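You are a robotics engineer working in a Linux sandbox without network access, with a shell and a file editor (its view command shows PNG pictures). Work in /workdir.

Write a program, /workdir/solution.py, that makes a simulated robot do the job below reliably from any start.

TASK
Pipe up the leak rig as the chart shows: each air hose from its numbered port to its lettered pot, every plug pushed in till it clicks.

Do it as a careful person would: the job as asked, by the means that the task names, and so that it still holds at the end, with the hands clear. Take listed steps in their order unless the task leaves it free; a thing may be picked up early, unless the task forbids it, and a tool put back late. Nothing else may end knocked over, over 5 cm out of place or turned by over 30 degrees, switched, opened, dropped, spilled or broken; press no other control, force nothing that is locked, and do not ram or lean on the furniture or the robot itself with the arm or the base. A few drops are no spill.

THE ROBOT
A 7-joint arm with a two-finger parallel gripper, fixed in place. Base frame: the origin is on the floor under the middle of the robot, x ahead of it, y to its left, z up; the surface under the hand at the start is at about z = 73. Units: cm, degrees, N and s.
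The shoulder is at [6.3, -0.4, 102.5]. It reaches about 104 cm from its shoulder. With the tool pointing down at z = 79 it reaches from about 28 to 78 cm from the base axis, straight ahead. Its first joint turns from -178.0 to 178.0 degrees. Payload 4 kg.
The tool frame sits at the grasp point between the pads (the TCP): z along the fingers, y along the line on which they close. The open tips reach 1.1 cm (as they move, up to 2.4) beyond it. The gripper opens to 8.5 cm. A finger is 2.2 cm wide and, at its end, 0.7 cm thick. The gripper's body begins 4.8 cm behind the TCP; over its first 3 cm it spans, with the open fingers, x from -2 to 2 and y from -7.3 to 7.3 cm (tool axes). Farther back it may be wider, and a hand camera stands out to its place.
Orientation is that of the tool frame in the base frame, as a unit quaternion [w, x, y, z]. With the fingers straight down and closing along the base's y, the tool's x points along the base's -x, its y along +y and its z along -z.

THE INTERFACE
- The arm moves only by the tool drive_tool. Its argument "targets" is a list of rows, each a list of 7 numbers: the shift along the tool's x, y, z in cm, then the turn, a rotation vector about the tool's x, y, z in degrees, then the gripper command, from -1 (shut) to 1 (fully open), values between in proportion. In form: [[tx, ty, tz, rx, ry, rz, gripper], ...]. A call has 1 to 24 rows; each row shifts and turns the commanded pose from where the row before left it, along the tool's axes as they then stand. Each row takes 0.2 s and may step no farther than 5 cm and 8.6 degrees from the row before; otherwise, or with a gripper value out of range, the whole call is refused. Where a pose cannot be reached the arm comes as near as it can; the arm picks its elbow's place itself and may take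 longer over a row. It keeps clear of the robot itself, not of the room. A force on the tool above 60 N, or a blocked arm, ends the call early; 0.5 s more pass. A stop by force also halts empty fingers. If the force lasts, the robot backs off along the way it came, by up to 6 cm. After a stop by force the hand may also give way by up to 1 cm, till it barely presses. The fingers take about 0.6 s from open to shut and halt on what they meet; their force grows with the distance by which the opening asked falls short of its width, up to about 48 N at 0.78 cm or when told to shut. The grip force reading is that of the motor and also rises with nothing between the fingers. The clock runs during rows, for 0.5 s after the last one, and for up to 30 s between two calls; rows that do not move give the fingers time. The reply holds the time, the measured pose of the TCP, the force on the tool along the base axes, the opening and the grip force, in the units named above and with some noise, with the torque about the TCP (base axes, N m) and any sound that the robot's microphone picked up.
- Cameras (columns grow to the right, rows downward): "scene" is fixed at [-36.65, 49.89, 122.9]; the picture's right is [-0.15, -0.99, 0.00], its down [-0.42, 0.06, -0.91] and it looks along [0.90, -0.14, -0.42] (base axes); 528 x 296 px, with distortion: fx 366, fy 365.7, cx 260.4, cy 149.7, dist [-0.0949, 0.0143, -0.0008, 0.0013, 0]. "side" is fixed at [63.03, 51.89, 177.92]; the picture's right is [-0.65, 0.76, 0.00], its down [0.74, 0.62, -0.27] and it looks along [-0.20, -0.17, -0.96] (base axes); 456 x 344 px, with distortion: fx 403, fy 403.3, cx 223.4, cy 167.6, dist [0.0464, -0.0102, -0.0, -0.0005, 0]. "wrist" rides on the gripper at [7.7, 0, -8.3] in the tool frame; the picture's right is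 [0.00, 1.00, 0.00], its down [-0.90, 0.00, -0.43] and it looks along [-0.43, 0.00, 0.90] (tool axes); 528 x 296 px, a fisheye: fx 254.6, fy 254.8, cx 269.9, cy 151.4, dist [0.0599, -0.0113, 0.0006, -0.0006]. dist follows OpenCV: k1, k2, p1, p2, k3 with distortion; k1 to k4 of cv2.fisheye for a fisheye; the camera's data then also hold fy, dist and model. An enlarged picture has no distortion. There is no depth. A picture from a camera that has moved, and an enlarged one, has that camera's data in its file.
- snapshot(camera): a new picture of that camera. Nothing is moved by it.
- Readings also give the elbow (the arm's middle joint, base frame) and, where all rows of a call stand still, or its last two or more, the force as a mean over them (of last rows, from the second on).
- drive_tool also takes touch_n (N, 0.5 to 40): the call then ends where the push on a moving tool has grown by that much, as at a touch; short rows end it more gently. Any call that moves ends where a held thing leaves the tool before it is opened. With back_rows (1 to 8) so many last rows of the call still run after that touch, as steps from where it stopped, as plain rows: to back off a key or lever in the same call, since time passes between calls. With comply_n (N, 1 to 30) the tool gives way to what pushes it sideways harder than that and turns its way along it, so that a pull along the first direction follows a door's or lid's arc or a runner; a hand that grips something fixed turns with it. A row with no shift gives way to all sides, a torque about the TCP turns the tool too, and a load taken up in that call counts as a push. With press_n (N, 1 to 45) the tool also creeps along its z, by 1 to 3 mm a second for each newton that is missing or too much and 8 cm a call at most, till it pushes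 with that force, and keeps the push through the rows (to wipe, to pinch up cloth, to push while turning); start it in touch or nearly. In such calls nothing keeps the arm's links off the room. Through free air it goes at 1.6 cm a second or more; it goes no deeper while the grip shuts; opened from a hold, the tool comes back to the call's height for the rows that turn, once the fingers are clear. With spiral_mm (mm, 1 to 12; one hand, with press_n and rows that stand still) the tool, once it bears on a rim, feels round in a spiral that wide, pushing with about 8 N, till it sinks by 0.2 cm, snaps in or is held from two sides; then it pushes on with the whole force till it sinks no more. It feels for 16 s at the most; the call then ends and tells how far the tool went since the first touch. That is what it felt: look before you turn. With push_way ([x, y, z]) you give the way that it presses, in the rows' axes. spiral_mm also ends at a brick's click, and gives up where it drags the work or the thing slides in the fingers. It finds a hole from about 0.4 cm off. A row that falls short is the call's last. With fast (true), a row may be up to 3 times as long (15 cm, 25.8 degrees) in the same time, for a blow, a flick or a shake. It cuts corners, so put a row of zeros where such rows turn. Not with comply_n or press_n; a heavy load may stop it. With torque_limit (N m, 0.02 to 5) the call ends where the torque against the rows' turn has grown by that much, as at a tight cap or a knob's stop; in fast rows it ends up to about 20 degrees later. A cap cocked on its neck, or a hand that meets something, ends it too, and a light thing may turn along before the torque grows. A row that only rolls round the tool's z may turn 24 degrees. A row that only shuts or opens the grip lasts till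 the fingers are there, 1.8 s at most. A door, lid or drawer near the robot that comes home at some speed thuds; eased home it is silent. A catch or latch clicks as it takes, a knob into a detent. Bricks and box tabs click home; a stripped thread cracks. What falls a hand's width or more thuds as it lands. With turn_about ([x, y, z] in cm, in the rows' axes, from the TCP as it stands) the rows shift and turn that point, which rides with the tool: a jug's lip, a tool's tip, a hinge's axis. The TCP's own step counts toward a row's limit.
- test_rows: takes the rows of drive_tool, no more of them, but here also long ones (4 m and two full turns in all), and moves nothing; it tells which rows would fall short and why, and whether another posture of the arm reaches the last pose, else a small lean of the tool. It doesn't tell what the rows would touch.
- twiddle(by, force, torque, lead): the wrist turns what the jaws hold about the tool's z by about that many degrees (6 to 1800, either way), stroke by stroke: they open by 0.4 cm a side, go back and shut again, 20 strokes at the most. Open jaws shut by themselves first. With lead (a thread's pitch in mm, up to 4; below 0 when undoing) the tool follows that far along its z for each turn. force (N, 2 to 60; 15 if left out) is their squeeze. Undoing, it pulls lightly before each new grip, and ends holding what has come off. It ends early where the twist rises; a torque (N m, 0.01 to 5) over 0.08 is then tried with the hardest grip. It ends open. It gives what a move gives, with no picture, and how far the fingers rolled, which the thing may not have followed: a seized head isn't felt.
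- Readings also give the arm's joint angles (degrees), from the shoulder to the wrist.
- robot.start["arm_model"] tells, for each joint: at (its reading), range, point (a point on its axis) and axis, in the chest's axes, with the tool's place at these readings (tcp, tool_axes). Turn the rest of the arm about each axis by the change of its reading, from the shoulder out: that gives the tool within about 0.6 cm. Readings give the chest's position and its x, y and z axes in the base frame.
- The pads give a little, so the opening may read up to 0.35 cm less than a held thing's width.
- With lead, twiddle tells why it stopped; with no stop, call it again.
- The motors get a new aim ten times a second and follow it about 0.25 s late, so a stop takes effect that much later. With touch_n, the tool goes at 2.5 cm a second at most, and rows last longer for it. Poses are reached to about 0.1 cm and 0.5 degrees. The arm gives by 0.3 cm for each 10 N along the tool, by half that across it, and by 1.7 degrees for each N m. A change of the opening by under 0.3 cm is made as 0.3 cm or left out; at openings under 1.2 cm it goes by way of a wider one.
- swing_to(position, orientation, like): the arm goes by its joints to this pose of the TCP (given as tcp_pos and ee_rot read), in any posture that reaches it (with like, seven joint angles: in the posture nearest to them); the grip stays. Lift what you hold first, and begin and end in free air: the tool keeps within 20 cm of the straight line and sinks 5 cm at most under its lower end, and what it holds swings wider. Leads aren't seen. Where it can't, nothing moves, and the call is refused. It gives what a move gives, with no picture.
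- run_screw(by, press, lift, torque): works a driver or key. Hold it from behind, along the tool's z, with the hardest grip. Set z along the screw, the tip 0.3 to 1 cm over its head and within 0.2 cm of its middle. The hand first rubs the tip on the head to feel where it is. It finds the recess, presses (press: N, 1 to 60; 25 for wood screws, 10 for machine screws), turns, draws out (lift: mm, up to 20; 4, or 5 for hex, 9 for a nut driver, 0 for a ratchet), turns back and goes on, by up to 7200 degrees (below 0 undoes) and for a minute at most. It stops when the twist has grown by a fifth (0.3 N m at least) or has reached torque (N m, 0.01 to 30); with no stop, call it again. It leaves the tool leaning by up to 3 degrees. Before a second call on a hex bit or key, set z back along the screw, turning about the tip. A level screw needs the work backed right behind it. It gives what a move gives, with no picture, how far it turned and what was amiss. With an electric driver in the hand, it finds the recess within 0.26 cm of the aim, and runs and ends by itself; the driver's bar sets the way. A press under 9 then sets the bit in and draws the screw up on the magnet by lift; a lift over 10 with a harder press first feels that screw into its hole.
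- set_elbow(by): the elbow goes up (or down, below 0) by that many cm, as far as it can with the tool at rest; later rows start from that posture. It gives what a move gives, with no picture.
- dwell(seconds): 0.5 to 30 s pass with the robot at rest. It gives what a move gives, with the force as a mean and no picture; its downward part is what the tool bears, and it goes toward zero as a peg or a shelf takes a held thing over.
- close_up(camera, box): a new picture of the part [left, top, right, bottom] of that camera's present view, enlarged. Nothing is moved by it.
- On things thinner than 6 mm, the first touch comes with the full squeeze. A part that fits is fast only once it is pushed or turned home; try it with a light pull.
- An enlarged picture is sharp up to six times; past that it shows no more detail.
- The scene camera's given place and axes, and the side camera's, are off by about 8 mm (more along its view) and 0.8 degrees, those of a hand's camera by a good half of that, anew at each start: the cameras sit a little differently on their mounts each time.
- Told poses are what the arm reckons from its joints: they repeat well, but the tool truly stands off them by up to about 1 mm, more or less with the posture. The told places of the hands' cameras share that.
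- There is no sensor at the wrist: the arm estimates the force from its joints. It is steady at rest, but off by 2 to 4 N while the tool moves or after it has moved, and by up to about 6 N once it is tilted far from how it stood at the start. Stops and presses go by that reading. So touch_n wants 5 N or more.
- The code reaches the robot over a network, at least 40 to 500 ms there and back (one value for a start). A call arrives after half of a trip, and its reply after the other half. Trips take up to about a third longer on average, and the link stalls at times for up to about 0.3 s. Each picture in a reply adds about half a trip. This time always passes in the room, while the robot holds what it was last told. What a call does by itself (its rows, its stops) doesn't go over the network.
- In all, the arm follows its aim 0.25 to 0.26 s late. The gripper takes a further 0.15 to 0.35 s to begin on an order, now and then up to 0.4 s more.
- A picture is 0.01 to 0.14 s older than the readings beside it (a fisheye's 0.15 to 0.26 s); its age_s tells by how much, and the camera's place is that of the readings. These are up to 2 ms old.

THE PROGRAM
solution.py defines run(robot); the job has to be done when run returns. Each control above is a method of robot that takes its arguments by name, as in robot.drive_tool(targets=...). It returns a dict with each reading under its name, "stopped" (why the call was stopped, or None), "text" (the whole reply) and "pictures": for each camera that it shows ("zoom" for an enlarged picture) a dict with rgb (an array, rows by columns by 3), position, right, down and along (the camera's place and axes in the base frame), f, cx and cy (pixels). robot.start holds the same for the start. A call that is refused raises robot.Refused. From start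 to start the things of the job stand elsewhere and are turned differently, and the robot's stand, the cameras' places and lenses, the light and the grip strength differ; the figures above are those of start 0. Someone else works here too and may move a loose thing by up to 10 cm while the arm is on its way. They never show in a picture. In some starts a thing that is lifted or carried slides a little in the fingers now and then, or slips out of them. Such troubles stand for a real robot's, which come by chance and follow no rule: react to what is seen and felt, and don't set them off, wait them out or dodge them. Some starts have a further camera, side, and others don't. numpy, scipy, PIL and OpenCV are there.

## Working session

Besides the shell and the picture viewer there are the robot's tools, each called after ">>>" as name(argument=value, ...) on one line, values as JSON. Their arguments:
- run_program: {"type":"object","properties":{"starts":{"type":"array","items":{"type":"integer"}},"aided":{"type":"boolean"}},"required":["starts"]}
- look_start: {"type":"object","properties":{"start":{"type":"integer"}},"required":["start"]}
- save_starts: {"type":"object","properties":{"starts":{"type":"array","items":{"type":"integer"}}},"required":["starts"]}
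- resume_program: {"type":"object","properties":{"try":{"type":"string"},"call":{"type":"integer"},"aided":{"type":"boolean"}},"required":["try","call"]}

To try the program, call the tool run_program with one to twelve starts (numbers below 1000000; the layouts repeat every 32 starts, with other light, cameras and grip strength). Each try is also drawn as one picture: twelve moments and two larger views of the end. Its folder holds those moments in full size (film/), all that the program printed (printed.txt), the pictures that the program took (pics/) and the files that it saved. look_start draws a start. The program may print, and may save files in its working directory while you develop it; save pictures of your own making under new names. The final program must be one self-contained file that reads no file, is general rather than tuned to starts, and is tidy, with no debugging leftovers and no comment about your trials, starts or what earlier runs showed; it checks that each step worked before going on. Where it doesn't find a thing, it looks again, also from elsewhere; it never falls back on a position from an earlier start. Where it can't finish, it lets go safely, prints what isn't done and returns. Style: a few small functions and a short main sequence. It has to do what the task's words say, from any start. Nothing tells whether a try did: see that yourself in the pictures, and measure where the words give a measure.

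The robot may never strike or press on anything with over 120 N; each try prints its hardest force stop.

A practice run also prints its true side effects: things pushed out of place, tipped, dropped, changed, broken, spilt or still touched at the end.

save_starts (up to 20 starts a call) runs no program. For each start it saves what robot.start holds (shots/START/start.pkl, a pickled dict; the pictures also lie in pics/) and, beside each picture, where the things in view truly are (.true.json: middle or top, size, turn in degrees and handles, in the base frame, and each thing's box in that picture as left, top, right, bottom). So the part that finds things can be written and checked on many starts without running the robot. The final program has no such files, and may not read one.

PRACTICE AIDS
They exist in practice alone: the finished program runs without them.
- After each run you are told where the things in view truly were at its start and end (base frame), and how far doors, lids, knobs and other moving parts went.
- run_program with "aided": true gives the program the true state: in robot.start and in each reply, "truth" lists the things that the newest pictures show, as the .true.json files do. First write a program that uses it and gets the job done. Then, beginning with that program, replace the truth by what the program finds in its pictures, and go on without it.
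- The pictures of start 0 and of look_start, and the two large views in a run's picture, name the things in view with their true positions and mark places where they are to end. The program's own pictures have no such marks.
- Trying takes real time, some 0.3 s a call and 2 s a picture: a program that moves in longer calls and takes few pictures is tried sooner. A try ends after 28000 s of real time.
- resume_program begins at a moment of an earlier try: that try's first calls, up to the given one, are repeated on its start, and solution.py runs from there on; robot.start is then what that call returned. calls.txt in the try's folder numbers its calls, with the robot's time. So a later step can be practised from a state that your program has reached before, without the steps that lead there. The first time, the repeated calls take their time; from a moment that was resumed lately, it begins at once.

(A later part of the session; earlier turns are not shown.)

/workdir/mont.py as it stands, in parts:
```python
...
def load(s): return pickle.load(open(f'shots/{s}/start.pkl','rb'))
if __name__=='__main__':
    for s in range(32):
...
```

View /workdir/v/m_side0.png

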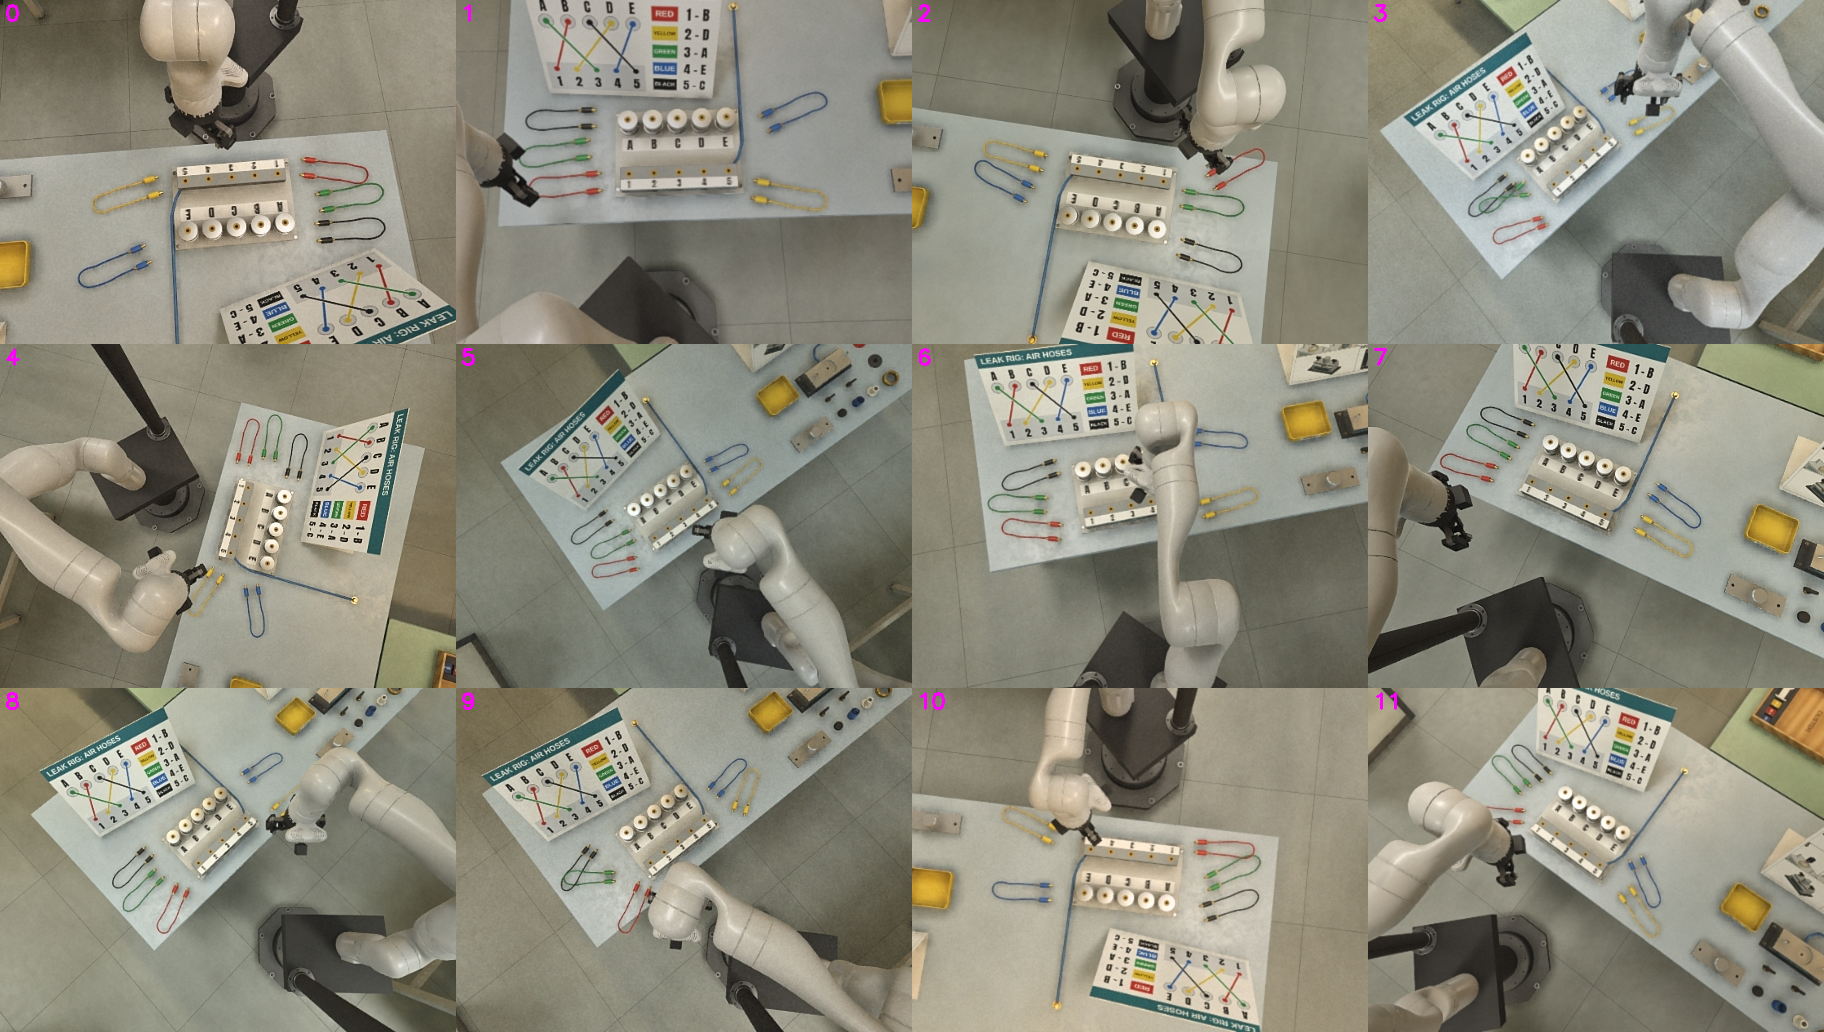

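View /workdir/v/m_wrist0.png

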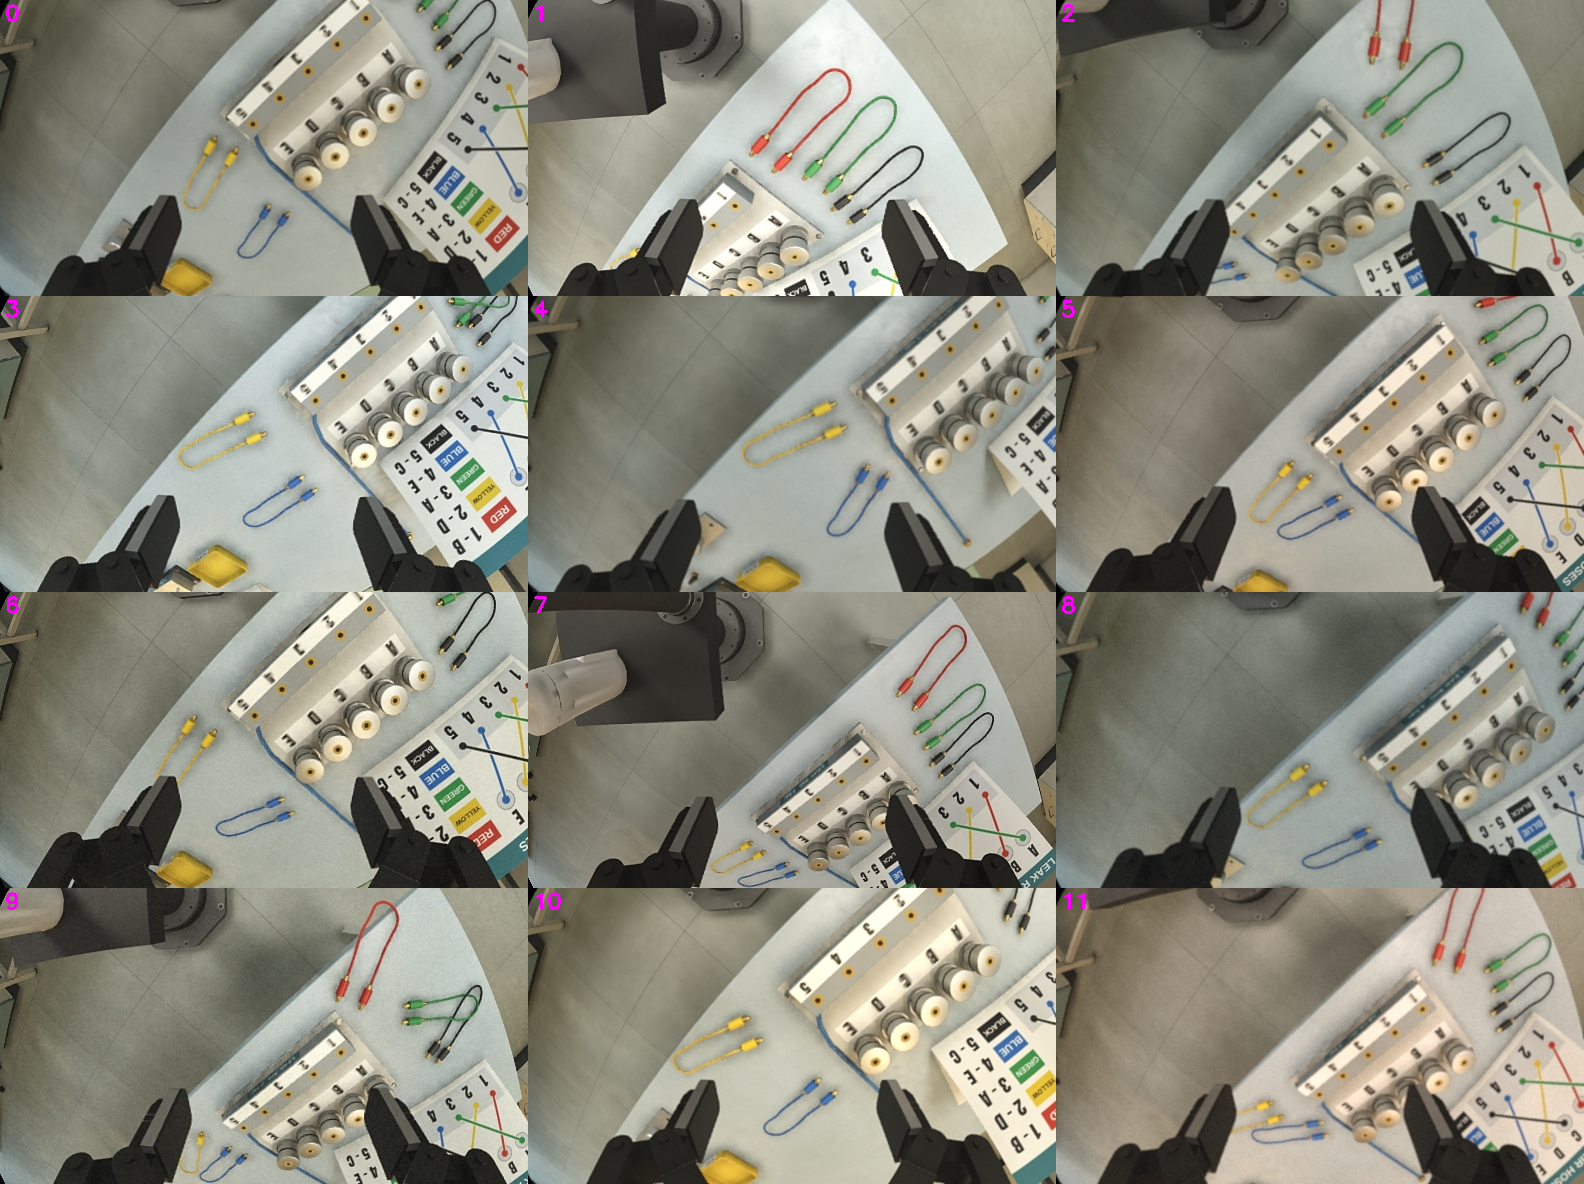

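View /workdir/v/m_scene12.png

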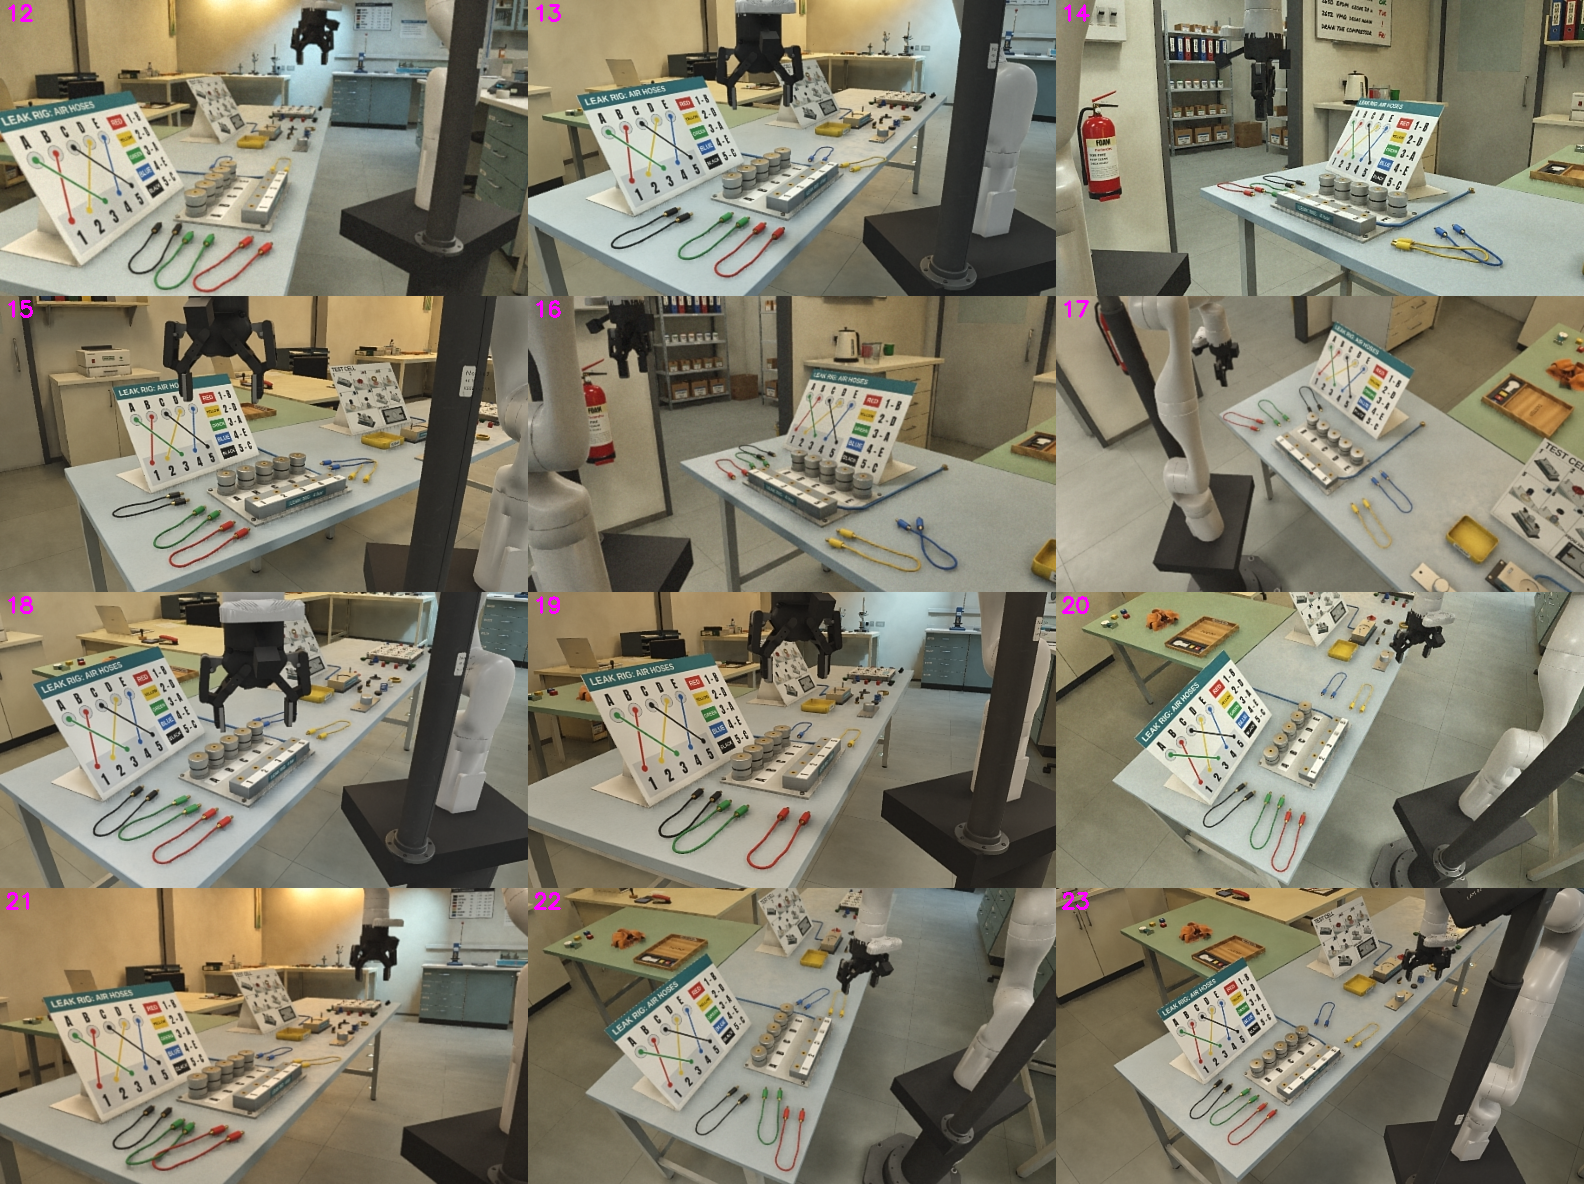

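```bash
cd /workdir; cat > geo.py <<'E'
import numpy as np, cv2
from scipy.spatial.transform import Rotation as Rot
def camR(p): return np.array([p['right'],p['down'],p['along']],float).T
def rays(p,uv):
    uv=np.asarray(uv,float).reshape(-1,1,2)
    K=np.array([[p['f'],0,p['cx']],[0,p.get('fy',p['f']),p['cy']],[0,0,1.]])
    m=p.get('model')
    if m=='fisheye': n=cv2.fisheye.undistortPoints(uv,K,np.array(p['dist'],float))
    else: n=cv2.undistortPoints(uv,K,np.array(p.get('dist',[0,0,0,0]),float))
    d=np.c_[n.reshape(-1,2),np.ones(len(uv))]@camR(p).T
    return d/np.linalg.norm(d,axis=1)[:,None]
def proj(p,X):
    c=(np.asarray(X,float).reshape(-1,3)-p['position'])@camR(p)
    K=np.array([[p['f'],0,p['cx']],[0,p.get('fy',p['f']),p['cy']],[0,0,1.]])
    if p.get('model')=='fisheye': u=cv2.fisheye.projectPoints(c.reshape(-1,1,3),np.zeros(3),np.zeros(3),K,np.array(p['dist'],float))[0]
    else: u=cv2.projectPoints(c,np.zeros(3),np.zeros(3),K,np.array(p.get('dist',[0,0,0,0]),float))[0]
    return u.reshape(-1,2)
def tri(ps,uvs):
    A=np.zeros((3,3));b=np.zeros(3)
    for p,uv in zip(ps,uvs):
        d=rays(p,uv)[0];M=np.eye(3)-np.outer(d,d);A+=M;b+=M@np.array(p['position'])
    return np.linalg.solve(A,b)
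E
python3 -c "
from geo import *; from mont import load
import json
np.set_printoptions(precision=2,suppress=True)
P=load(0)['pictures']
w=[(1098,54),(1011,132),(924,213),(839,294),(758,372),(1255,252),(1174,325),(1090,399),(1005,470),(924,537)]
s=[(833,520),(764,526),(695,531),(625,537),(556,542),(855,667),(782,673),(709,679),(636,685),(563,691)]
c=[(701,606),(749,572),(793,541),(833,514),(870,487),(578,533),(630,505),(676,479),(718,455),(756,434)]
f=lambda u:(np.array(u)+.5)/3-.5
for a,b,d in zip(w,s,c): print(tri([P['wrist'],P['side'],P['scene']],[f(a),f(b),f(d)]))
for s in range(32):
    T={}
    for cam in ['scene','side','wrist']:
        for t in json.load(open(f'shots/{s}/pics/000_{cam}.true.json'))['things']:
            T[(t['name'],tuple(t['centre']))]=t
    print(s,set(k[0] for k in T), len(T), [k[1] for k in T if k[0]=='hose plug'][:10] if s<4 else [round(min(k[1][2] for k in T),1),round(max(k[1][2] for k in T),1)])
"
```

```text
[33.73 45.23 77.06]
[38.   41.   77.12]
[42.21 36.76 77.28]
[46.45 32.54 77.28]
[50.6  28.33 77.54]
[42.93 54.45 78.97]
[47.16 50.16 79.03]
[51.4  45.92 79.14]
[55.6  41.69 79.24]
[59.78 37.52 79.29]
0 {'air hose', 'hose plug'} 15 [(24.6, 49.2, 73.7), (28.2, 51.6, 73.7), (56.2, 20.2, 73.7), (58.5, 23.9, 73.7), (29.4, 57.5, 73.7), (32.2, 60.9, 73.7), (71.6, 30.0, 73.7), (73.6, 33.9, 73.7), (35.8, 62.2, 73.7), (38.9, 65.3, 73.7)]
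1 {'hose chart', 'air hose', 'hose plug'} 16 [(21.7, 38.6, 73.7), (24.6, 42.0, 73.7), (48.0, 7.6, 73.7), (51.7, 10.0, 73.7), (25.8, 46.6, 73.7), (28.5, 50.1, 73.7), (64.6, 16.8, 73.7), (66.2, 20.8, 73.7), (32.3, 51.7, 73.7), (35.4, 54.8, 73.7)]
2 {'hose chart', 'air hose', 'hose plug'} 16 [(20.8, 44.3, 73.7), (21.3, 48.6, 73.7), (57.1, 10.8, 73.7), (60.6, 13.5, 73.7), (29.3, 44.8, 73.7), (32.5, 47.8, 73.7), (65.0, 16.0, 73.7), (68.9, 17.9, 73.7), (38.0, 55.5, 73.7), (41.5, 58.1, 73.7)]
3 {'air hose', 'hose plug'} 15 [(23.9, 45.0, 73.7), (26.3, 46.8, 73.7), (58.7, 12.6, 73.7), (62.6, 14.7, 73.7), (34.2, 51.9, 73.7), (37.5, 53.6, 73.9), (72.2, 22.7, 73.7), (75.5, 25.7, 73.7), (37.0, 57.0, 73.7), (40.1, 60.1, 73.7)]
4 {'air hose', 'hose plug'} 15 [73.3, 73.7]
5 {'air hose', 'hose plug'} 15 [73.3, 73.7]
6 {'air hose', 'hose plug'} 15 [73.3, 73.7]
7 {'air hose', 'hose plug'} 15 [73.3, 73.7]
8 {'air hose', 'hose plug'} 15 [73.3, 73.7]
9 {'air hose', 'hose plug'} 15 [73.3, 73.7]
10 {'air hose', 'hose plug'} 15 [73.3, 73.8]
11 {'air hose', 'hose plug'} 15 [73.3, 73.7]
12 {'air hose', 'hose plug'} 15 [73.3, 73.7]
13 {'air hose', 'hose plug'} 15 [73.3, 73.7]
14 {'air hose', 'hose plug'} 15 [73.3, 73.7]
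15 {'air hose', 'hose plug'} 15 [73.3, 73.8]
16 {'air hose', 'hose plug'} 15 [73.3, 73.9]
17 {'air hose', 'hose plug'} 15 [73.3, 73.7]
18 {'air hose', 'hose plug'} 15 [73.3, 73.7]
19 {'air hose', 'hose plug'} 15 [73.3, 73.7]
20 {'air hose', 'hose plug'} 15 [73.3, 73.7]
21 {'cell cover', 'air hose', 'hose plug'} 16 [73.3, 74.9]
22 {'air hose', 'hose plug'} 15 [73.3, 73.7]
23 {'air hose', 'hose plug'} 15 [73.3, 73.7]
24 {'air hose', 'hose plug'} 15 [73.3, 73.7]
25 {'air hose', 'hose plug'} 15 [73.3, 73.7]
26 {'air hose', 'hose plug'} 15 [73.3, 73.8]
27 {'air hose', 'hose plug'} 15 [73.3, 73.8]
28 {'air hose', 'hose plug'} 15 [73.3, 73.7]
29 {'air hose', 'hose plug'} 15 [73.3, 73.7]
30 {'air hose', 'hose plug'} 15 [73.3, 73.7]
31 {'cell cover', 'air hose', 'hose plug'} 16 [73.3, 74.9]
```

```bash
cd /workdir; cat > lib0.py <<'E'
import pickle
np.set_printoptions(precision=3,suppress=True,linewidth=160)
def unit(v): v=np.asarray(v,float); return v/np.linalg.norm(v)
def pose_of(r):
    q=r['ee_rot']; return np.array(r['tcp_pos'],float),Rot.from_quat([q[1],q[2],q[3],q[0]]).as_matrix()
def frame(z,x):
    z=unit(z); x=unit(np.asarray(x,float)-z*np.dot(x,z)); return np.c_[x,np.cross(z,x),z]
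class Arm:
    def __init__(s,robot):
        s.robot=robot; s.r=robot.start; s.p,s.R=pose_of(s.r); s.g=1.0 if s.r['grip_width']>8 else -1.0; s.log=[]
    def rows(s,p,R,step=4.5,turn=8.0):
        rv=Rot.from_matrix(s.R.T@R).as_rotvec()
        n=int(max(1,np.ceil(np.linalg.norm(p-s.p)/step),np.ceil(np.degrees(np.linalg.norm(rv))/turn)))
        out=[];Rc=s.R
        for i in range(n):
            out.append([*(Rc.T@(p-s.p)/n),*np.degrees(rv/n),s.g]); Rc=Rc@Rot.from_rotvec(rv/n).as_matrix()
        return [[float(v) for v in r] for r in out]
    def go(s,p,R=None,g=None,step=4.5,turn=8.0,**kw):
        p=np.asarray(p,float); R=s.R if R is None else R
        if g is not None: s.g=g
        rows=s.rows(p,R,step,turn)
        for i in range(0,len(rows),24):
            s.r=s.robot.drive_tool(targets=rows[i:i+24],**kw)
            if s.r['stopped']: break
        s.p,s.R=pose_of(s.r)
        print('go',p,'err',s.p-p,round(np.degrees(Rot.from_matrix(s.R.T@R).magnitude()),2),'F',s.r['force'],'w',s.r['grip_width'],s.r['stopped'],s.r['joint angles'],s.r.get('sound'))
        return s.r
    def keep(s,r,tag=''):
        s.log.append((tag,r)); pickle.dump(s.log,open('log.pkl','wb')); return r
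E
cat > e1.py <<'E'
def run(robot):
    a=Arm(robot)
    c=np.array([46.8,41.3,78.]); u=unit([1,-1,0]); v=unit([1,1,0])
    print(robot.start.keys())
    for xd,off,h in [(-v,0*u,100),(u,0*u,100),(-u,0*u,100),(-v,-8*u,92),(-v,8*u,92)]:
        R=frame([0,0,-1],xd)
        p=c+off; p[2]=h
        r=a.go(p,R); print(r['text']); print(r.keys(), r['pictures'].keys())
        a.keep(r)
        r=a.keep(robot.snapshot(camera='wrist')); print(r['text'], r['pictures'].keys())
        r=a.keep(robot.close_up(camera='wrist',box=[164,30,364,230])); print(r['text']); print({k:(v if k!='rgb' else v.shape) for k,v in r['pictures']['zoom'].items()})
    r=a.keep(robot.close_up(camera='wrist',box=[220,100,300,150])); print({k:(v if k!='rgb' else v.shape) for k,v in r['pictures']['zoom'].items()})
    r=a.keep(robot.close_up(camera='wrist',box=[0,0,527,295])); print({k:(v if k!='rgb' else v.shape) for k,v in r['pictures']['zoom'].items()})
    r=a.keep(robot.close_up(camera='scene',box=[150,130,330,240])); print({k:(v if k!='rgb' else v.shape) for k,v in r['pictures']['zoom'].items()})
    r=a.keep(robot.close_up(camera='scene',box=[170,215,240,260])); print({k:(v if k!='rgb' else v.shape) for k,v in r['pictures']['zoom'].items()})
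    print(r.get('truth'))
E
cat geo.py lib0.py e1.py > solution.py
```

```text
(no output)
```

>>> run_program(starts=[0], aided=true)

```text
start 0: the program ran to its end; ended at 19 s after 19 calls; force stops 0; side effects: none; picture: runs/003_start0/film.png
truly, at the start (base frame, cm): air hose middle [21.2, 58.3, 73.3]; hose plug middle [24.6, 49.2, 73.7], turned 48.0 degrees; hose plug middle [28.2, 51.6, 73.7], turned 57.0 degrees; air hose middle [65.4, 17.0, 73.3]; hose plug middle [56.2, 20.2, 73.7], turned -134.0 degrees; hose plug middle [58.5, 23.9, 73.7], turned 91.0 degrees; air hose middle [23.5, 65.1, 73.3]; hose plug middle [29.4, 57.5, 73.7], turned 83.0 degrees; hose plug middle [32.2, 60.9, 73.7], turned -158.0 degrees; air hose middle [81.0, 27.7, 73.3]; hose plug middle [71.6, 30.0, 73.7], turned -169.0 degrees; hose plug middle [73.6, 33.9, 73.7], turned 75.0 degrees; air hose middle [30.7, 70.4, 73.3]; hose plug middle [35.8, 62.2, 73.7], turned 83.0 degrees; hose plug middle [38.9, 65.3, 73.7], turned 162.0 degrees
truly, at the end (base frame, cm): air hose middle [21.2, 58.3, 73.3]; hose plug middle [24.6, 49.2, 73.7], turned 48.0 degrees; hose plug middle [28.2, 51.6, 73.7], turned 57.0 degrees; air hose middle [65.4, 17.0, 73.3]; hose plug middle [56.2, 20.2, 73.7], turned -134.0 degrees; hose plug middle [58.5, 23.9, 73.7], turned 91.0 degrees; air hose middle [23.5, 65.1, 73.3]; hose plug middle [29.4, 57.5, 73.7], turned 83.0 degrees; hose plug middle [32.2, 60.9, 73.7], turned -158.0 degrees; air hose middle [81.0, 27.7, 73.3]; hose plug middle [71.6, 30.0, 73.7], turned -169.0 degrees; hose plug middle [73.6, 33.9, 73.7], turned 75.0 degrees; air hose middle [30.7, 70.4, 73.3]; hose plug middle [35.8, 62.2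, 73.7], turned 83.0 degrees; hose plug middle [38.9, 65.3, 73.7], turned 162.0 degrees; hose chart middle [55.4, 74.0, 86.3], turned -29.0 degrees
position': array([-36.65,  49.89, 122.9 ]), 'right': array([-0.15 , -0.989,  0.   ]), 'down': array([-0.416,  0.063, -0.907]), 'along': array([ 0.897, -0.136, -0.421]), 'f': 2328.4, 'cx': 621.3, 'cy': -417.4, 'age_s': 0.114, 'rgb': (296, 528, 3)}
[{'name': 'air hose', 'centre': [21.2, 58.3, 73.3], 'corners': [[27.0, 53.4, 73.7], [19.9, 63.9, 73.2], [16.7, 62.1, 73.2], [23.4, 51.0, 73.7]], 'top_z': 73.7}, {'name': 'hose plug', 'centre': [24.6, 49.2, 73.7], 'size': [1.5, 1.5, 4.6], 'yaw': 48.0, 'tilt': 90, 'foot_top_z': [73.0, 74.5]}, {'name': 'hose plug', 'centre': [28.2, 51.6, 73.7], 'size': [1.5, 1.5, 4.6], 'yaw': 57.0, 'tilt': 90, 'foot_top_z': [73.0, 74.5]}, {'name': 'air hose', 'centre': [65.4, 17.0, 73.3], 'corners': [[69.9, 12.6, 73.2], [71.4, 15.5, 73.2], [60.4, 22.7, 73.7], [58.0, 19.0, 73.7]], 'top_z': 73.7}, {'name': 'hose plug', 'centre': [56.2, 20.2, 73.7], 'size': [1.5, 1.5, 4.6], 'yaw': -134.0, 'tilt': 90, 'foot_top_z': [73.0, 74.5]}, {'name': 'hose plug', 'centre': [58.5, 23.9, 73.7], 'size': [1.5, 1.5, 4.6], 'yaw': 91.0, 'tilt': 90, 'foot_top_z': [73.0, 74.5]}, {'name': 'air hose', 'centre': [23.5, 65.1, 73.3], 'corners': [[27.7, 58.9, 73.7], [30.5, 62.3, 73.7], [19.7, 69.7, 73.2], [18.1, 67.5, 73.2]], 'top_z': 73.7}, {'name': 'hose plug', 'centre': [29.4, 57.5, 73.7], 'size': [1.5, 1.5, 4.6], 'yaw': 83.0, 'tilt': 90, 'foot_top_z': [73.0, 74.5]}, {'name': 'hose plug', 'centre': [32.2, 60.9, 73.7], 'size': [1.5, 1.5, 4.6], 'yaw': -158.0, 'tilt': 90, 'foot_top_z': [73.0, 74.5]}, {'name': 'air hose', 'centre': [81.0, 27.7, 73.3], 'corners': [[85.5, 23.3, 73.2], [86.7, 26.1, 73.2], [75.5, 32.9, 73.7], [73.5, 29.0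, 73.7]], 'top_z': 73.7}, {'name': 'hose plug', 'centre': [71.6, 30.0, 73.7], 'size': [1.5, 1.5, 4.6], 'yaw': -169.0, 'tilt': 90, 'foot_top_z': [73.0, 74.5]}, {'name': 'hose plug', 'centre': [73.6, 33.9, 73.7], 'size': [1.5, 1.5, 4.6], 'yaw': 75.0, 'tilt': 90, 'foot_top_z': [73.0, 74.5]}, {'name': 'air hose', 'centre': [30.7, 70.4, 73.3], 'corners': [[34.3, 63.7, 73.7], [37.4, 66.8, 73.7], [27.4, 75.2, 73.2], [25.6, 73.3, 73.2]], 'top_z': 73.7}, {'name': 'hose plug', 'centre': [35.8, 62.2, 73.7], 'size': [1.5, 1.5, 4.6], 'yaw': 83.0, 'tilt': 90, 'foot_top_z': [73.0, 74.5]}, {'name': 'hose plug', 'centre': [38.9, 65.3, 73.7], 'size': [1.5, 1.5, 4.6], 'yaw': 162.0, 'tilt': 90, 'foot_top_z': [73.0, 74.5]}, {'name': 'hose chart', 'centre': [55.4, 74.0, 86.3], 'size': [42.0, 19.3, 26.5], 'yaw': -29.0, 'tilt': 0, 'foot_top_z': [73.0, 99.5]}]
```

```bash
cd /workdir; ls -R runs/003_start0 | head -60; cut -c1-420 runs/003_start0/printed.txt | head -50; grep rgb runs/003_start0/printed.txt | sed 's/.*along//' ; cat runs/003_start0/calls.txt | cut -c1-150 | head
```

```text
runs/003_start0:
calls.txt
film
film.png
log.pkl
pics
printed.txt
solution.py

runs/003_start0/film:
00_0s.png
01_0s.png
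02_5s.png
03_5s.png
04_5s.png
05_10s.png
06_10s.png
07_16s.png
08_16s.png
09_16s.png
10_19s.png
11_19s.png

runs/003_start0/pics:
000_scene.json
000_scene.png
000_side.json
000_side.png
000_wrist.json
000_wrist.png
002_wrist.json
002_wrist.png
003_zoom.json
003_zoom.png
006_wrist.json
006_wrist.png
007_zoom.json
007_zoom.png
009_wrist.json
009_wrist.png
011_zoom.json
011_zoom.png
013_wrist.json
013_wrist.png
014_zoom.json
014_zoom.png
017_wrist.json
017_wrist.png
018_zoom.json
018_zoom.png
019_zoom.json
019_zoom.png
020_zoom.json
020_zoom.png
021_zoom.json
021_zoom.png
022_zoom.json
022_zoom.png
dict_keys(['stopped', 'text', 'time', 'tcp_pos', 'ee_rot', 'force', 'ft_torque', 'grip_width', 'finger_force', 'joint angles', 'elbow', 'chest position', 'chest axes', 'truth', 'pictures', 'arm_model'])
go [ 46.8  41.3 100. ] err [-0.1   0.    0.03] 0.31 F [-0.5, 0.3, 0.0] w 8.52 None [37.0, 41.0, -18.8, 57.0, 12.4, 83.7, 172.5] None
time: 1.9
tcp_pos: [46.7, 41.3, 100.03]
ee_rot: [0.0, -0.385, 0.923, -0.001]
force: [-0.5, 0.3, 0.0]
ft_torque: [0.14, -0.24, 0.05]
grip_width: 8.52
finger_force: 0.0
joint angles: [37.0, 41.0, -18.8, 57.0, 12.4, 83.7, 172.5]
elbow: [28.29, 16.09, 134.41]
joints allow a turn about the tool's z of: [360.0, -10.0]
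chest position: [0.0, -0.0, 102.49]
chest axes: [[1.0, 0.0, 0.0], [0.0, 1.0, 0.0], [0.0, 0.0, 1.0]]
dict_keys(['stopped', 'text', 'time', 'tcp_pos', 'ee_rot', 'force', 'ft_torque', 'grip_width', 'finger_force', 'joint angles', 'elbow', "joints allow a turn about the tool's z of", 'chest position', 'chest axes', 'truth', 'pictures']) dict_keys([])
taken dict_keys(['wrist'])
2.35 times; it has an f, cx and cy of its own
{'position': array([ 41.3 ,  35.77, 108.4 ]), 'right': array([-0.709,  0.705, -0.002]), 'down': array([0.635, 0.64 , 0.432]), 'along': array([ 0.306,  0.305, -0.902]), 'f': 599.5, 'cx': 280.9, 'cy': 324.9, 'age_s': 0.233, 'rgb': (528, 528, 3)}
go [ 46.8  41.3 100. ] err [-0.07 -0.07  0.02] 56.45 F [0.7, 1.1, -0.2] w 8.52 None [22.2, 72.3, -111.8, 56.5, 86.2, 117.4, 175.5] None
time: 5.2
tcp_pos: [46.73, 41.23, 100.02]
ee_rot: [0.001, -0.633, 0.774, 0.001]
force: [0.7, 1.1, -0.2]
ft_torque: [-0.13, -0.01, 0.09]
grip_width: 8.52
finger_force: 0.1
joint angles: [22.2, 72.3, -111.8, 56.5, 86.2, 117.4, 175.5]
elbow: [43.5, 13.79, 115.81]
out of reach, approached as far as the arm can: row 5 (row 5: joint 6, 7 at its end (1 is at the shoulder); short by 0.1 cm and 4.0 degrees)
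joints allow a turn about the tool's z of: [360.0, 0.0]
chest position: [0.0, -0.0, 102.49]
chest axes: [[1.0, 0.0, 0.0], [0.0, 1.0, 0.0], [0.0, 0.0, 1.0]]
dict_keys(['stopped', 'text', 'time', 'tcp_pos', 'ee_rot', 'force', 'ft_torque', 'grip_width', 'finger_force', 'joint angles', 'elbow', 'out of reach, approached as far as the arm can', "joints allow a turn about the tool's z of", 'chest position', 'chest axes', 'truth', 'pictures']) dict_keys([])
taken dict_keys(['wrist'])
2.35 times; it has an f, cx and cy of its own
{'position': array([ 45.14,  33.58, 108.36]), 'right': array([-0.98 ,  0.198, -0.   ]), 'down': array([0.178, 0.884, 0.433]), 'along': array([ 0.086,  0.424, -0.901]), 'f': 599.5, 'cx': 280.9, 'cy': 324.9, 'age_s': 0.244, 'rgb': (528, 528, 3)}
go [ 46.8  41.3 100. ] err [0.   0.03 0.  ] 0.39 F [1.0, 0.9, -0.9] w 8.52 None [20.7, 55.9, -74.2, 56.2, 53.8, 97.1, 60.5] None
time: 9.9
tcp_pos: [46.8, 41.33, 100.0]
ee_rot: [0.003, 0.384, 0.924, 0.001]
force: [1.0, 0.9, -0.9]
ft_torque: [-0.08, 0.13, 0.03]
grip_width: 8.52
finger_force: 0.2
joint angles: [20.7, 55.9, -74.2, 56.2, 53.8, 97.1, 60.5]
elbow: [38.61, 11.28, 126.59]
joints allow a turn about the tool's z of: [260.0, -120.0]
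chest position: [0.0, -0.0, 102.49]
chest axes: [[1.0, 0.0, 0.0], [0.0, 1.0, 0.0], [0.0, 0.0, 1.0]]
dict_keys(['stopped', 'text', 'time', 'tcp_pos', 'ee_rot', 'force', 'ft_torque', 'grip_width', 'finger_force', 'joint angles', 'elbow', "joints allow a turn about the tool's z of", 'chest position', 'chest axes', 'truth', 'pictures']) dict_keys([])
': array([ 0.306,  0.305, -0.902]), 'f': 599.5, 'cx': 280.9, 'cy': 324.9, 'age_s': 0.233, 'rgb': (528, 528, 3)}
': array([ 0.086,  0.424, -0.901]), 'f': 599.5, 'cx': 280.9, 'cy': 324.9, 'age_s': 0.244, 'rgb': (528, 528, 3)}
': array([ 0.311, -0.304, -0.901]), 'f': 599.5, 'cx': 280.9, 'cy': 324.9, 'age_s': 0.248, 'rgb': (528, 528, 3)}
': array([ 0.301,  0.306, -0.903]), 'f': 599.5, 'cx': 280.9, 'cy': 324.9, 'age_s': 0.227, 'rgb': (528, 528, 3)}
': array([ 0.304,  0.304, -0.903]), 'f': 599.5, 'cx': 280.9, 'cy': 324.9, 'age_s': 0.248, 'rgb': (528, 528, 3)}
': array([ 0.304,  0.304, -0.903]), 'f': 1648.9, 'cx': 330.1, 'cy': 438.2, 'age_s': 0.229, 'rgb': (528, 528, 3)}
': array([ 0.304,  0.304, -0.903]), 'f': 123.1, 'cx': 263.8, 'cy': 263.8, 'age_s': 0.231, 'rgb': (528, 528, 3)}
': array([ 0.897, -0.136, -0.421]), 'f': 970.4, 'cx': 319.7, 'cy': 52.5, 'age_s': 0.086, 'rgb': (296, 528, 3)}
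': array([ 0.897, -0.136, -0.421]), 'f': 2328.4, 'cx': 621.3, 'cy': -417.4, 'age_s': 0.114, 'rgb': (296, 528, 3)}
1 1.9 s drive_tool
2 2.1 s snapshot
3 2.4 s close_up
4 5.2 s drive_tool
5 5.5 s snapshot
6 5.9 s close_up
7 9.9 s drive_tool
8 10.2 s snapshot
9 10.6 s close_up
10 13.9 s drive_tool
```

```bash
cd /workdir; cat > show.py <<'E'
import sys,cv2,numpy as np,glob
def tile(ims,n,out,h=None):
    H=h or max(i.shape[0] for i in ims)
    ims=[cv2.resize(i,(int(i.shape[1]*H/i.shape[0]),H),interpolation=cv2.INTER_AREA if i.shape[0]>H else cv2.INTER_CUBIC) for i in ims]
    rows=[np.hstack(ims[i:i+n]) for i in range(0,len(ims),n)]
    W=max(r.shape[1] for r in rows)
    cv2.imwrite(out,np.vstack([np.pad(r,((0,0),(0,W-r.shape[1]),(0,0))) for r in rows]))
if __name__=='__main__':
    n=int(sys.argv[1]);h=int(sys.argv[2]);ims=[]
    for f in sys.argv[3:]:
        im=cv2.imread(f); cv2.putText(im,f.split('/')[-1][:-4],(3,14),0,.45,(255,0,255),1); ims.append(im)
    tile(ims,n,'v/t.png',h)
E
cd runs/003_start0/pics; cd /workdir; python3 show.py 3 420 runs/003_start0/pics/{003,011,014,019,020,022}_zoom.png
```

```text
(no output)
```

View /workdir/v/t.png

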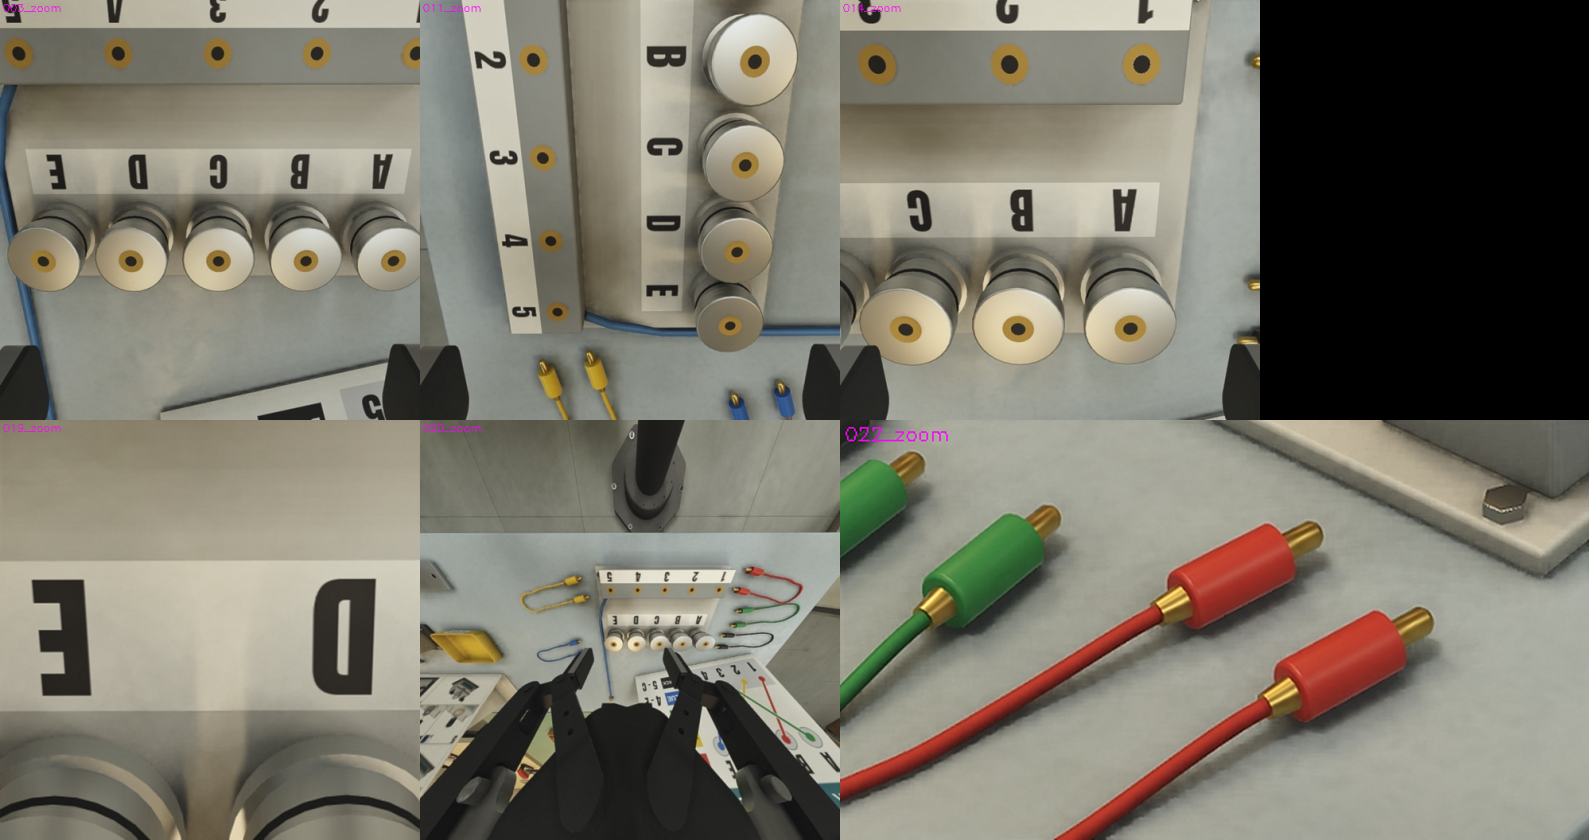

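```bash
cd /workdir; cat > cal1.py <<'E'
from geo import *
import pickle,sys
from scipy.optimize import least_squares
np.set_printoptions(precision=3,suppress=True,linewidth=160)
log=pickle.load(open(sys.argv[1],'rb'))
def rings(rgb):
    f=rgb.astype(np.float32)+4
    y=(np.minimum(f[...,0],f[...,1]*1.15)-f[...,2])/f[...,0]
    m=((y>0.42)&(f[...,0]>70)).astype(np.uint8)
    cs,h=cv2.findContours(m,cv2.RETR_CCOMP,cv2.CHAIN_APPROX_NONE)
    out=[]
    for c,hh in zip(cs,h[0]):
        if hh[3]<0 and len(c)>=14:
            e=cv2.fitEllipse(c)
            A=cv2.contourArea(c)
            if min(e[1])>4 and A>0.9*np.pi*e[1][0]*e[1][1]/4 and max(e[1])<1.7*min(e[1]):
                x,yy=e[0]; r=max(e[1])/2
                Y,X=np.mgrid[:f.shape[0],:f.shape[1]]
                k=(X-x)**2+(Y-yy)**2<(0.7*r)**2
                v=f[...,0]; ring=np.percentile(v[k],85); w=np.clip(ring*0.8-v,0,ring*0.4)*k
                if v[int(yy+.5),int(x+.5)]<0.55*ring: out.append(((w*X).sum()/w.sum(),(w*Y).sum()/w.sum(),r))
    return np.array(out)
def model(q):
    x,y,a,sp,row,z1,z2=q[:7]
    u=np.array([np.cos(a),np.sin(a),0]);v=np.array([-np.sin(a),np.cos(a),0])
    return np.array([[x,y,z]+u*sp*(i-2)+v*r for r,z in((0,z1),(row,z2)) for i in range(5)])
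q0=np.array([42.2,36.8,-np.pi/4,6,13,77.2,79.1]+[0]*6)
obs=[]
for tag,r in log:
    for c,p in r['pictures'].items():
        if p['position'][0]<0 or (c=='zoom' and not 300<p['f']<1000): continue
        R=rings(p['rgb']); U=proj(p,model(q0))
        for k in R:
            d=np.linalg.norm(U-k[:2],axis=1)
            if d.min()<p['f']*0.07: obs.append((p,d.argmin(),k[:2],c))
print(len(obs))
def corr(p,q):
    p=dict(p);C=camR(p);p['position']=p['position']+C@q[7:10];C=C@Rot.from_rotvec(q[10:13]).as_matrix()
    p['right'],p['down'],p['along']=C.T;return p
def res(q,sel):
    M=model(q);return np.concatenate([(proj(corr(p,q),M[i])[0]-uv)/p['f']*np.linalg.norm(M[i]-p['position']) for p,i,uv,c in obs if c in sel])
for sel in (['zoom'],['wrist'],['zoom','wrist']):
    s=least_squares(res,q0,args=(sel,));print(sel,s.x,np.degrees(s.x[10:]),'rms cm',np.sqrt(np.mean(s.fun**2)),len(s.fun))
    print(' sd',np.sqrt(np.diag(np.linalg.inv(s.jac.T@s.jac)))*np.sqrt(np.mean(s.fun**2)))
print(model(s.x))
E
python3 cal1.py runs/003_start0/log.pkl
```

```text
82
['zoom'] [42.413 36.692 -0.787  5.997 12.99  77.404 79.426  0.174  0.043 -0.306 -0.009  0.002  0.006] [-0.503  0.092  0.328] rms cm 0.0061996948738489415 72
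 sd [0.003 0.003 0.    0.002 0.004 0.729 0.729 0.01  0.307 0.654 0.    0.    0.   ]
['wrist'] [ 42.381  36.773  -0.788   5.946  12.884 104.413 106.471   0.317  11.59  -24.512  -0.012   0.002   0.006] [-0.698  0.086  0.355] rms cm 0.0194525527384016 92
 sd [0.015 0.017 0.001 0.008 0.02  2.9   2.911 0.042 1.22  2.613 0.002 0.001 0.001]
['zoom', 'wrist'] [ 42.379  36.759  -0.787   5.953  12.893 103.271 105.343   0.29   11.088 -23.502  -0.012   0.001   0.006] [-0.703  0.073  0.346] rms cm 0.021638923510840773 164
 sd [0.012 0.014 0.001 0.007 0.017 2.163 2.169 0.037 0.91  1.948 0.001 0.001 0.001]
[[ 33.977  45.195 103.271]
 [ 38.178  40.977 103.271]
 [ 42.379  36.759 103.271]
 [ 46.579  32.542 103.271]
 [ 50.78   28.324 103.271]
 [ 43.113  54.293 105.343]
 [ 47.314  50.075 105.343]
 [ 51.514  45.858 105.343]
 [ 55.715  41.64  105.343]
 [ 59.915  37.422 105.343]]
```

```bash
cd /workdir; cat > e2.py <<'E'
UP=np.array([0,0,1.])
def gr(w): return w/8.5*2-1
def tool_for(n,side,a):
    # n nose direction, side: direction in which the hand leans (camera side)
    side=unit(side-n*np.dot(side,n)); a=np.radians(a)
    return frame(n*np.cos(a)-side*np.sin(a),side)
def shot(a,robot,X,half=28):
    p=robot.start['pictures']['scene']; u=proj(p,X)[0]; h=half*p['f']/np.linalg.norm(X-p['position'])
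    a.keep(robot.close_up(camera='scene',box=[max(0,u[0]-h),max(0,u[1]-h*.56),min(527,u[0]+h),min(295,u[1]+h*.56)]))
def run(robot):
    a=Arm(robot)
    u=unit([1,-1,0]); v=unit([1,1,0])
    port=lambda i: np.array([42.41,36.69,77.3])+np.array([np.cos(-.787),np.sin(-.787),0])*6*(i-3)
    c=np.array([24.6,49.2,73.75]); n=unit([1.2,-1.8,0])
    A=30
    R=tool_for(n,UP,A)
    G=np.array([-0.7,0,1.6])
    hold=c-n*0.6
    p=hold-R@G
    a.go(np.array([*p[:2],100]),R,g=gr(3.5))
    a.go(p+UP*6); a.keep(robot.close_up(camera='wrist',box=[170,60,370,260])); shot(a,robot,c,15)
    a.go(p+UP*1.5); a.go(p,touch_n=10); shot(a,robot,c,8)
    r=a.go(p,g=-1); print(r['text']); a.keep(robot.close_up(camera='wrist',box=[170,60,370,260])); shot(a,robot,c,8)
    a.go(p+UP*10); shot(a,robot,c+UP*5)
    R2=tool_for(-UP,-v,A)
    tgt=port(1)+UP*(1.7)
    p2=tgt-R2@G
    a.go(p2+UP*6,R2); shot(a,robot,c+UP*5); a.keep(robot.snapshot(camera='side'))
    a.go(p2+UP*1.8); a.keep(robot.close_up(camera='wrist',box=[170,60,370,260])); shot(a,robot,port(1),8)
    way=[float(x) for x in R2.T@-UP]
    r=a.go(p2+UP*0.5,touch_n=8); print(r['text'])
    r=robot.drive_tool(targets=[[0,0,0,0,0,0,-1]]*8,press_n=30,spiral_mm=4,push_way=way); print(r['text']); a.r=r; a.p,a.R=pose_of(r)
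    print('rel',a.p-p2)
    a.keep(robot.close_up(camera='wrist',box=[170,60,370,260])); shot(a,robot,port(1),8)
    a.go(a.p,g=gr(3.5)); a.go(a.p-R2[:,2]*6); a.go(a.p+UP*15)
    shot(a,robot,c+UP*5); r=a.keep(robot.snapshot(camera='side'))
    print([t for t in r['truth'] if t['name']=='hose plug'][:2])
E
cat geo.py lib0.py e2.py > solution.py
```

```text
(no output)
```

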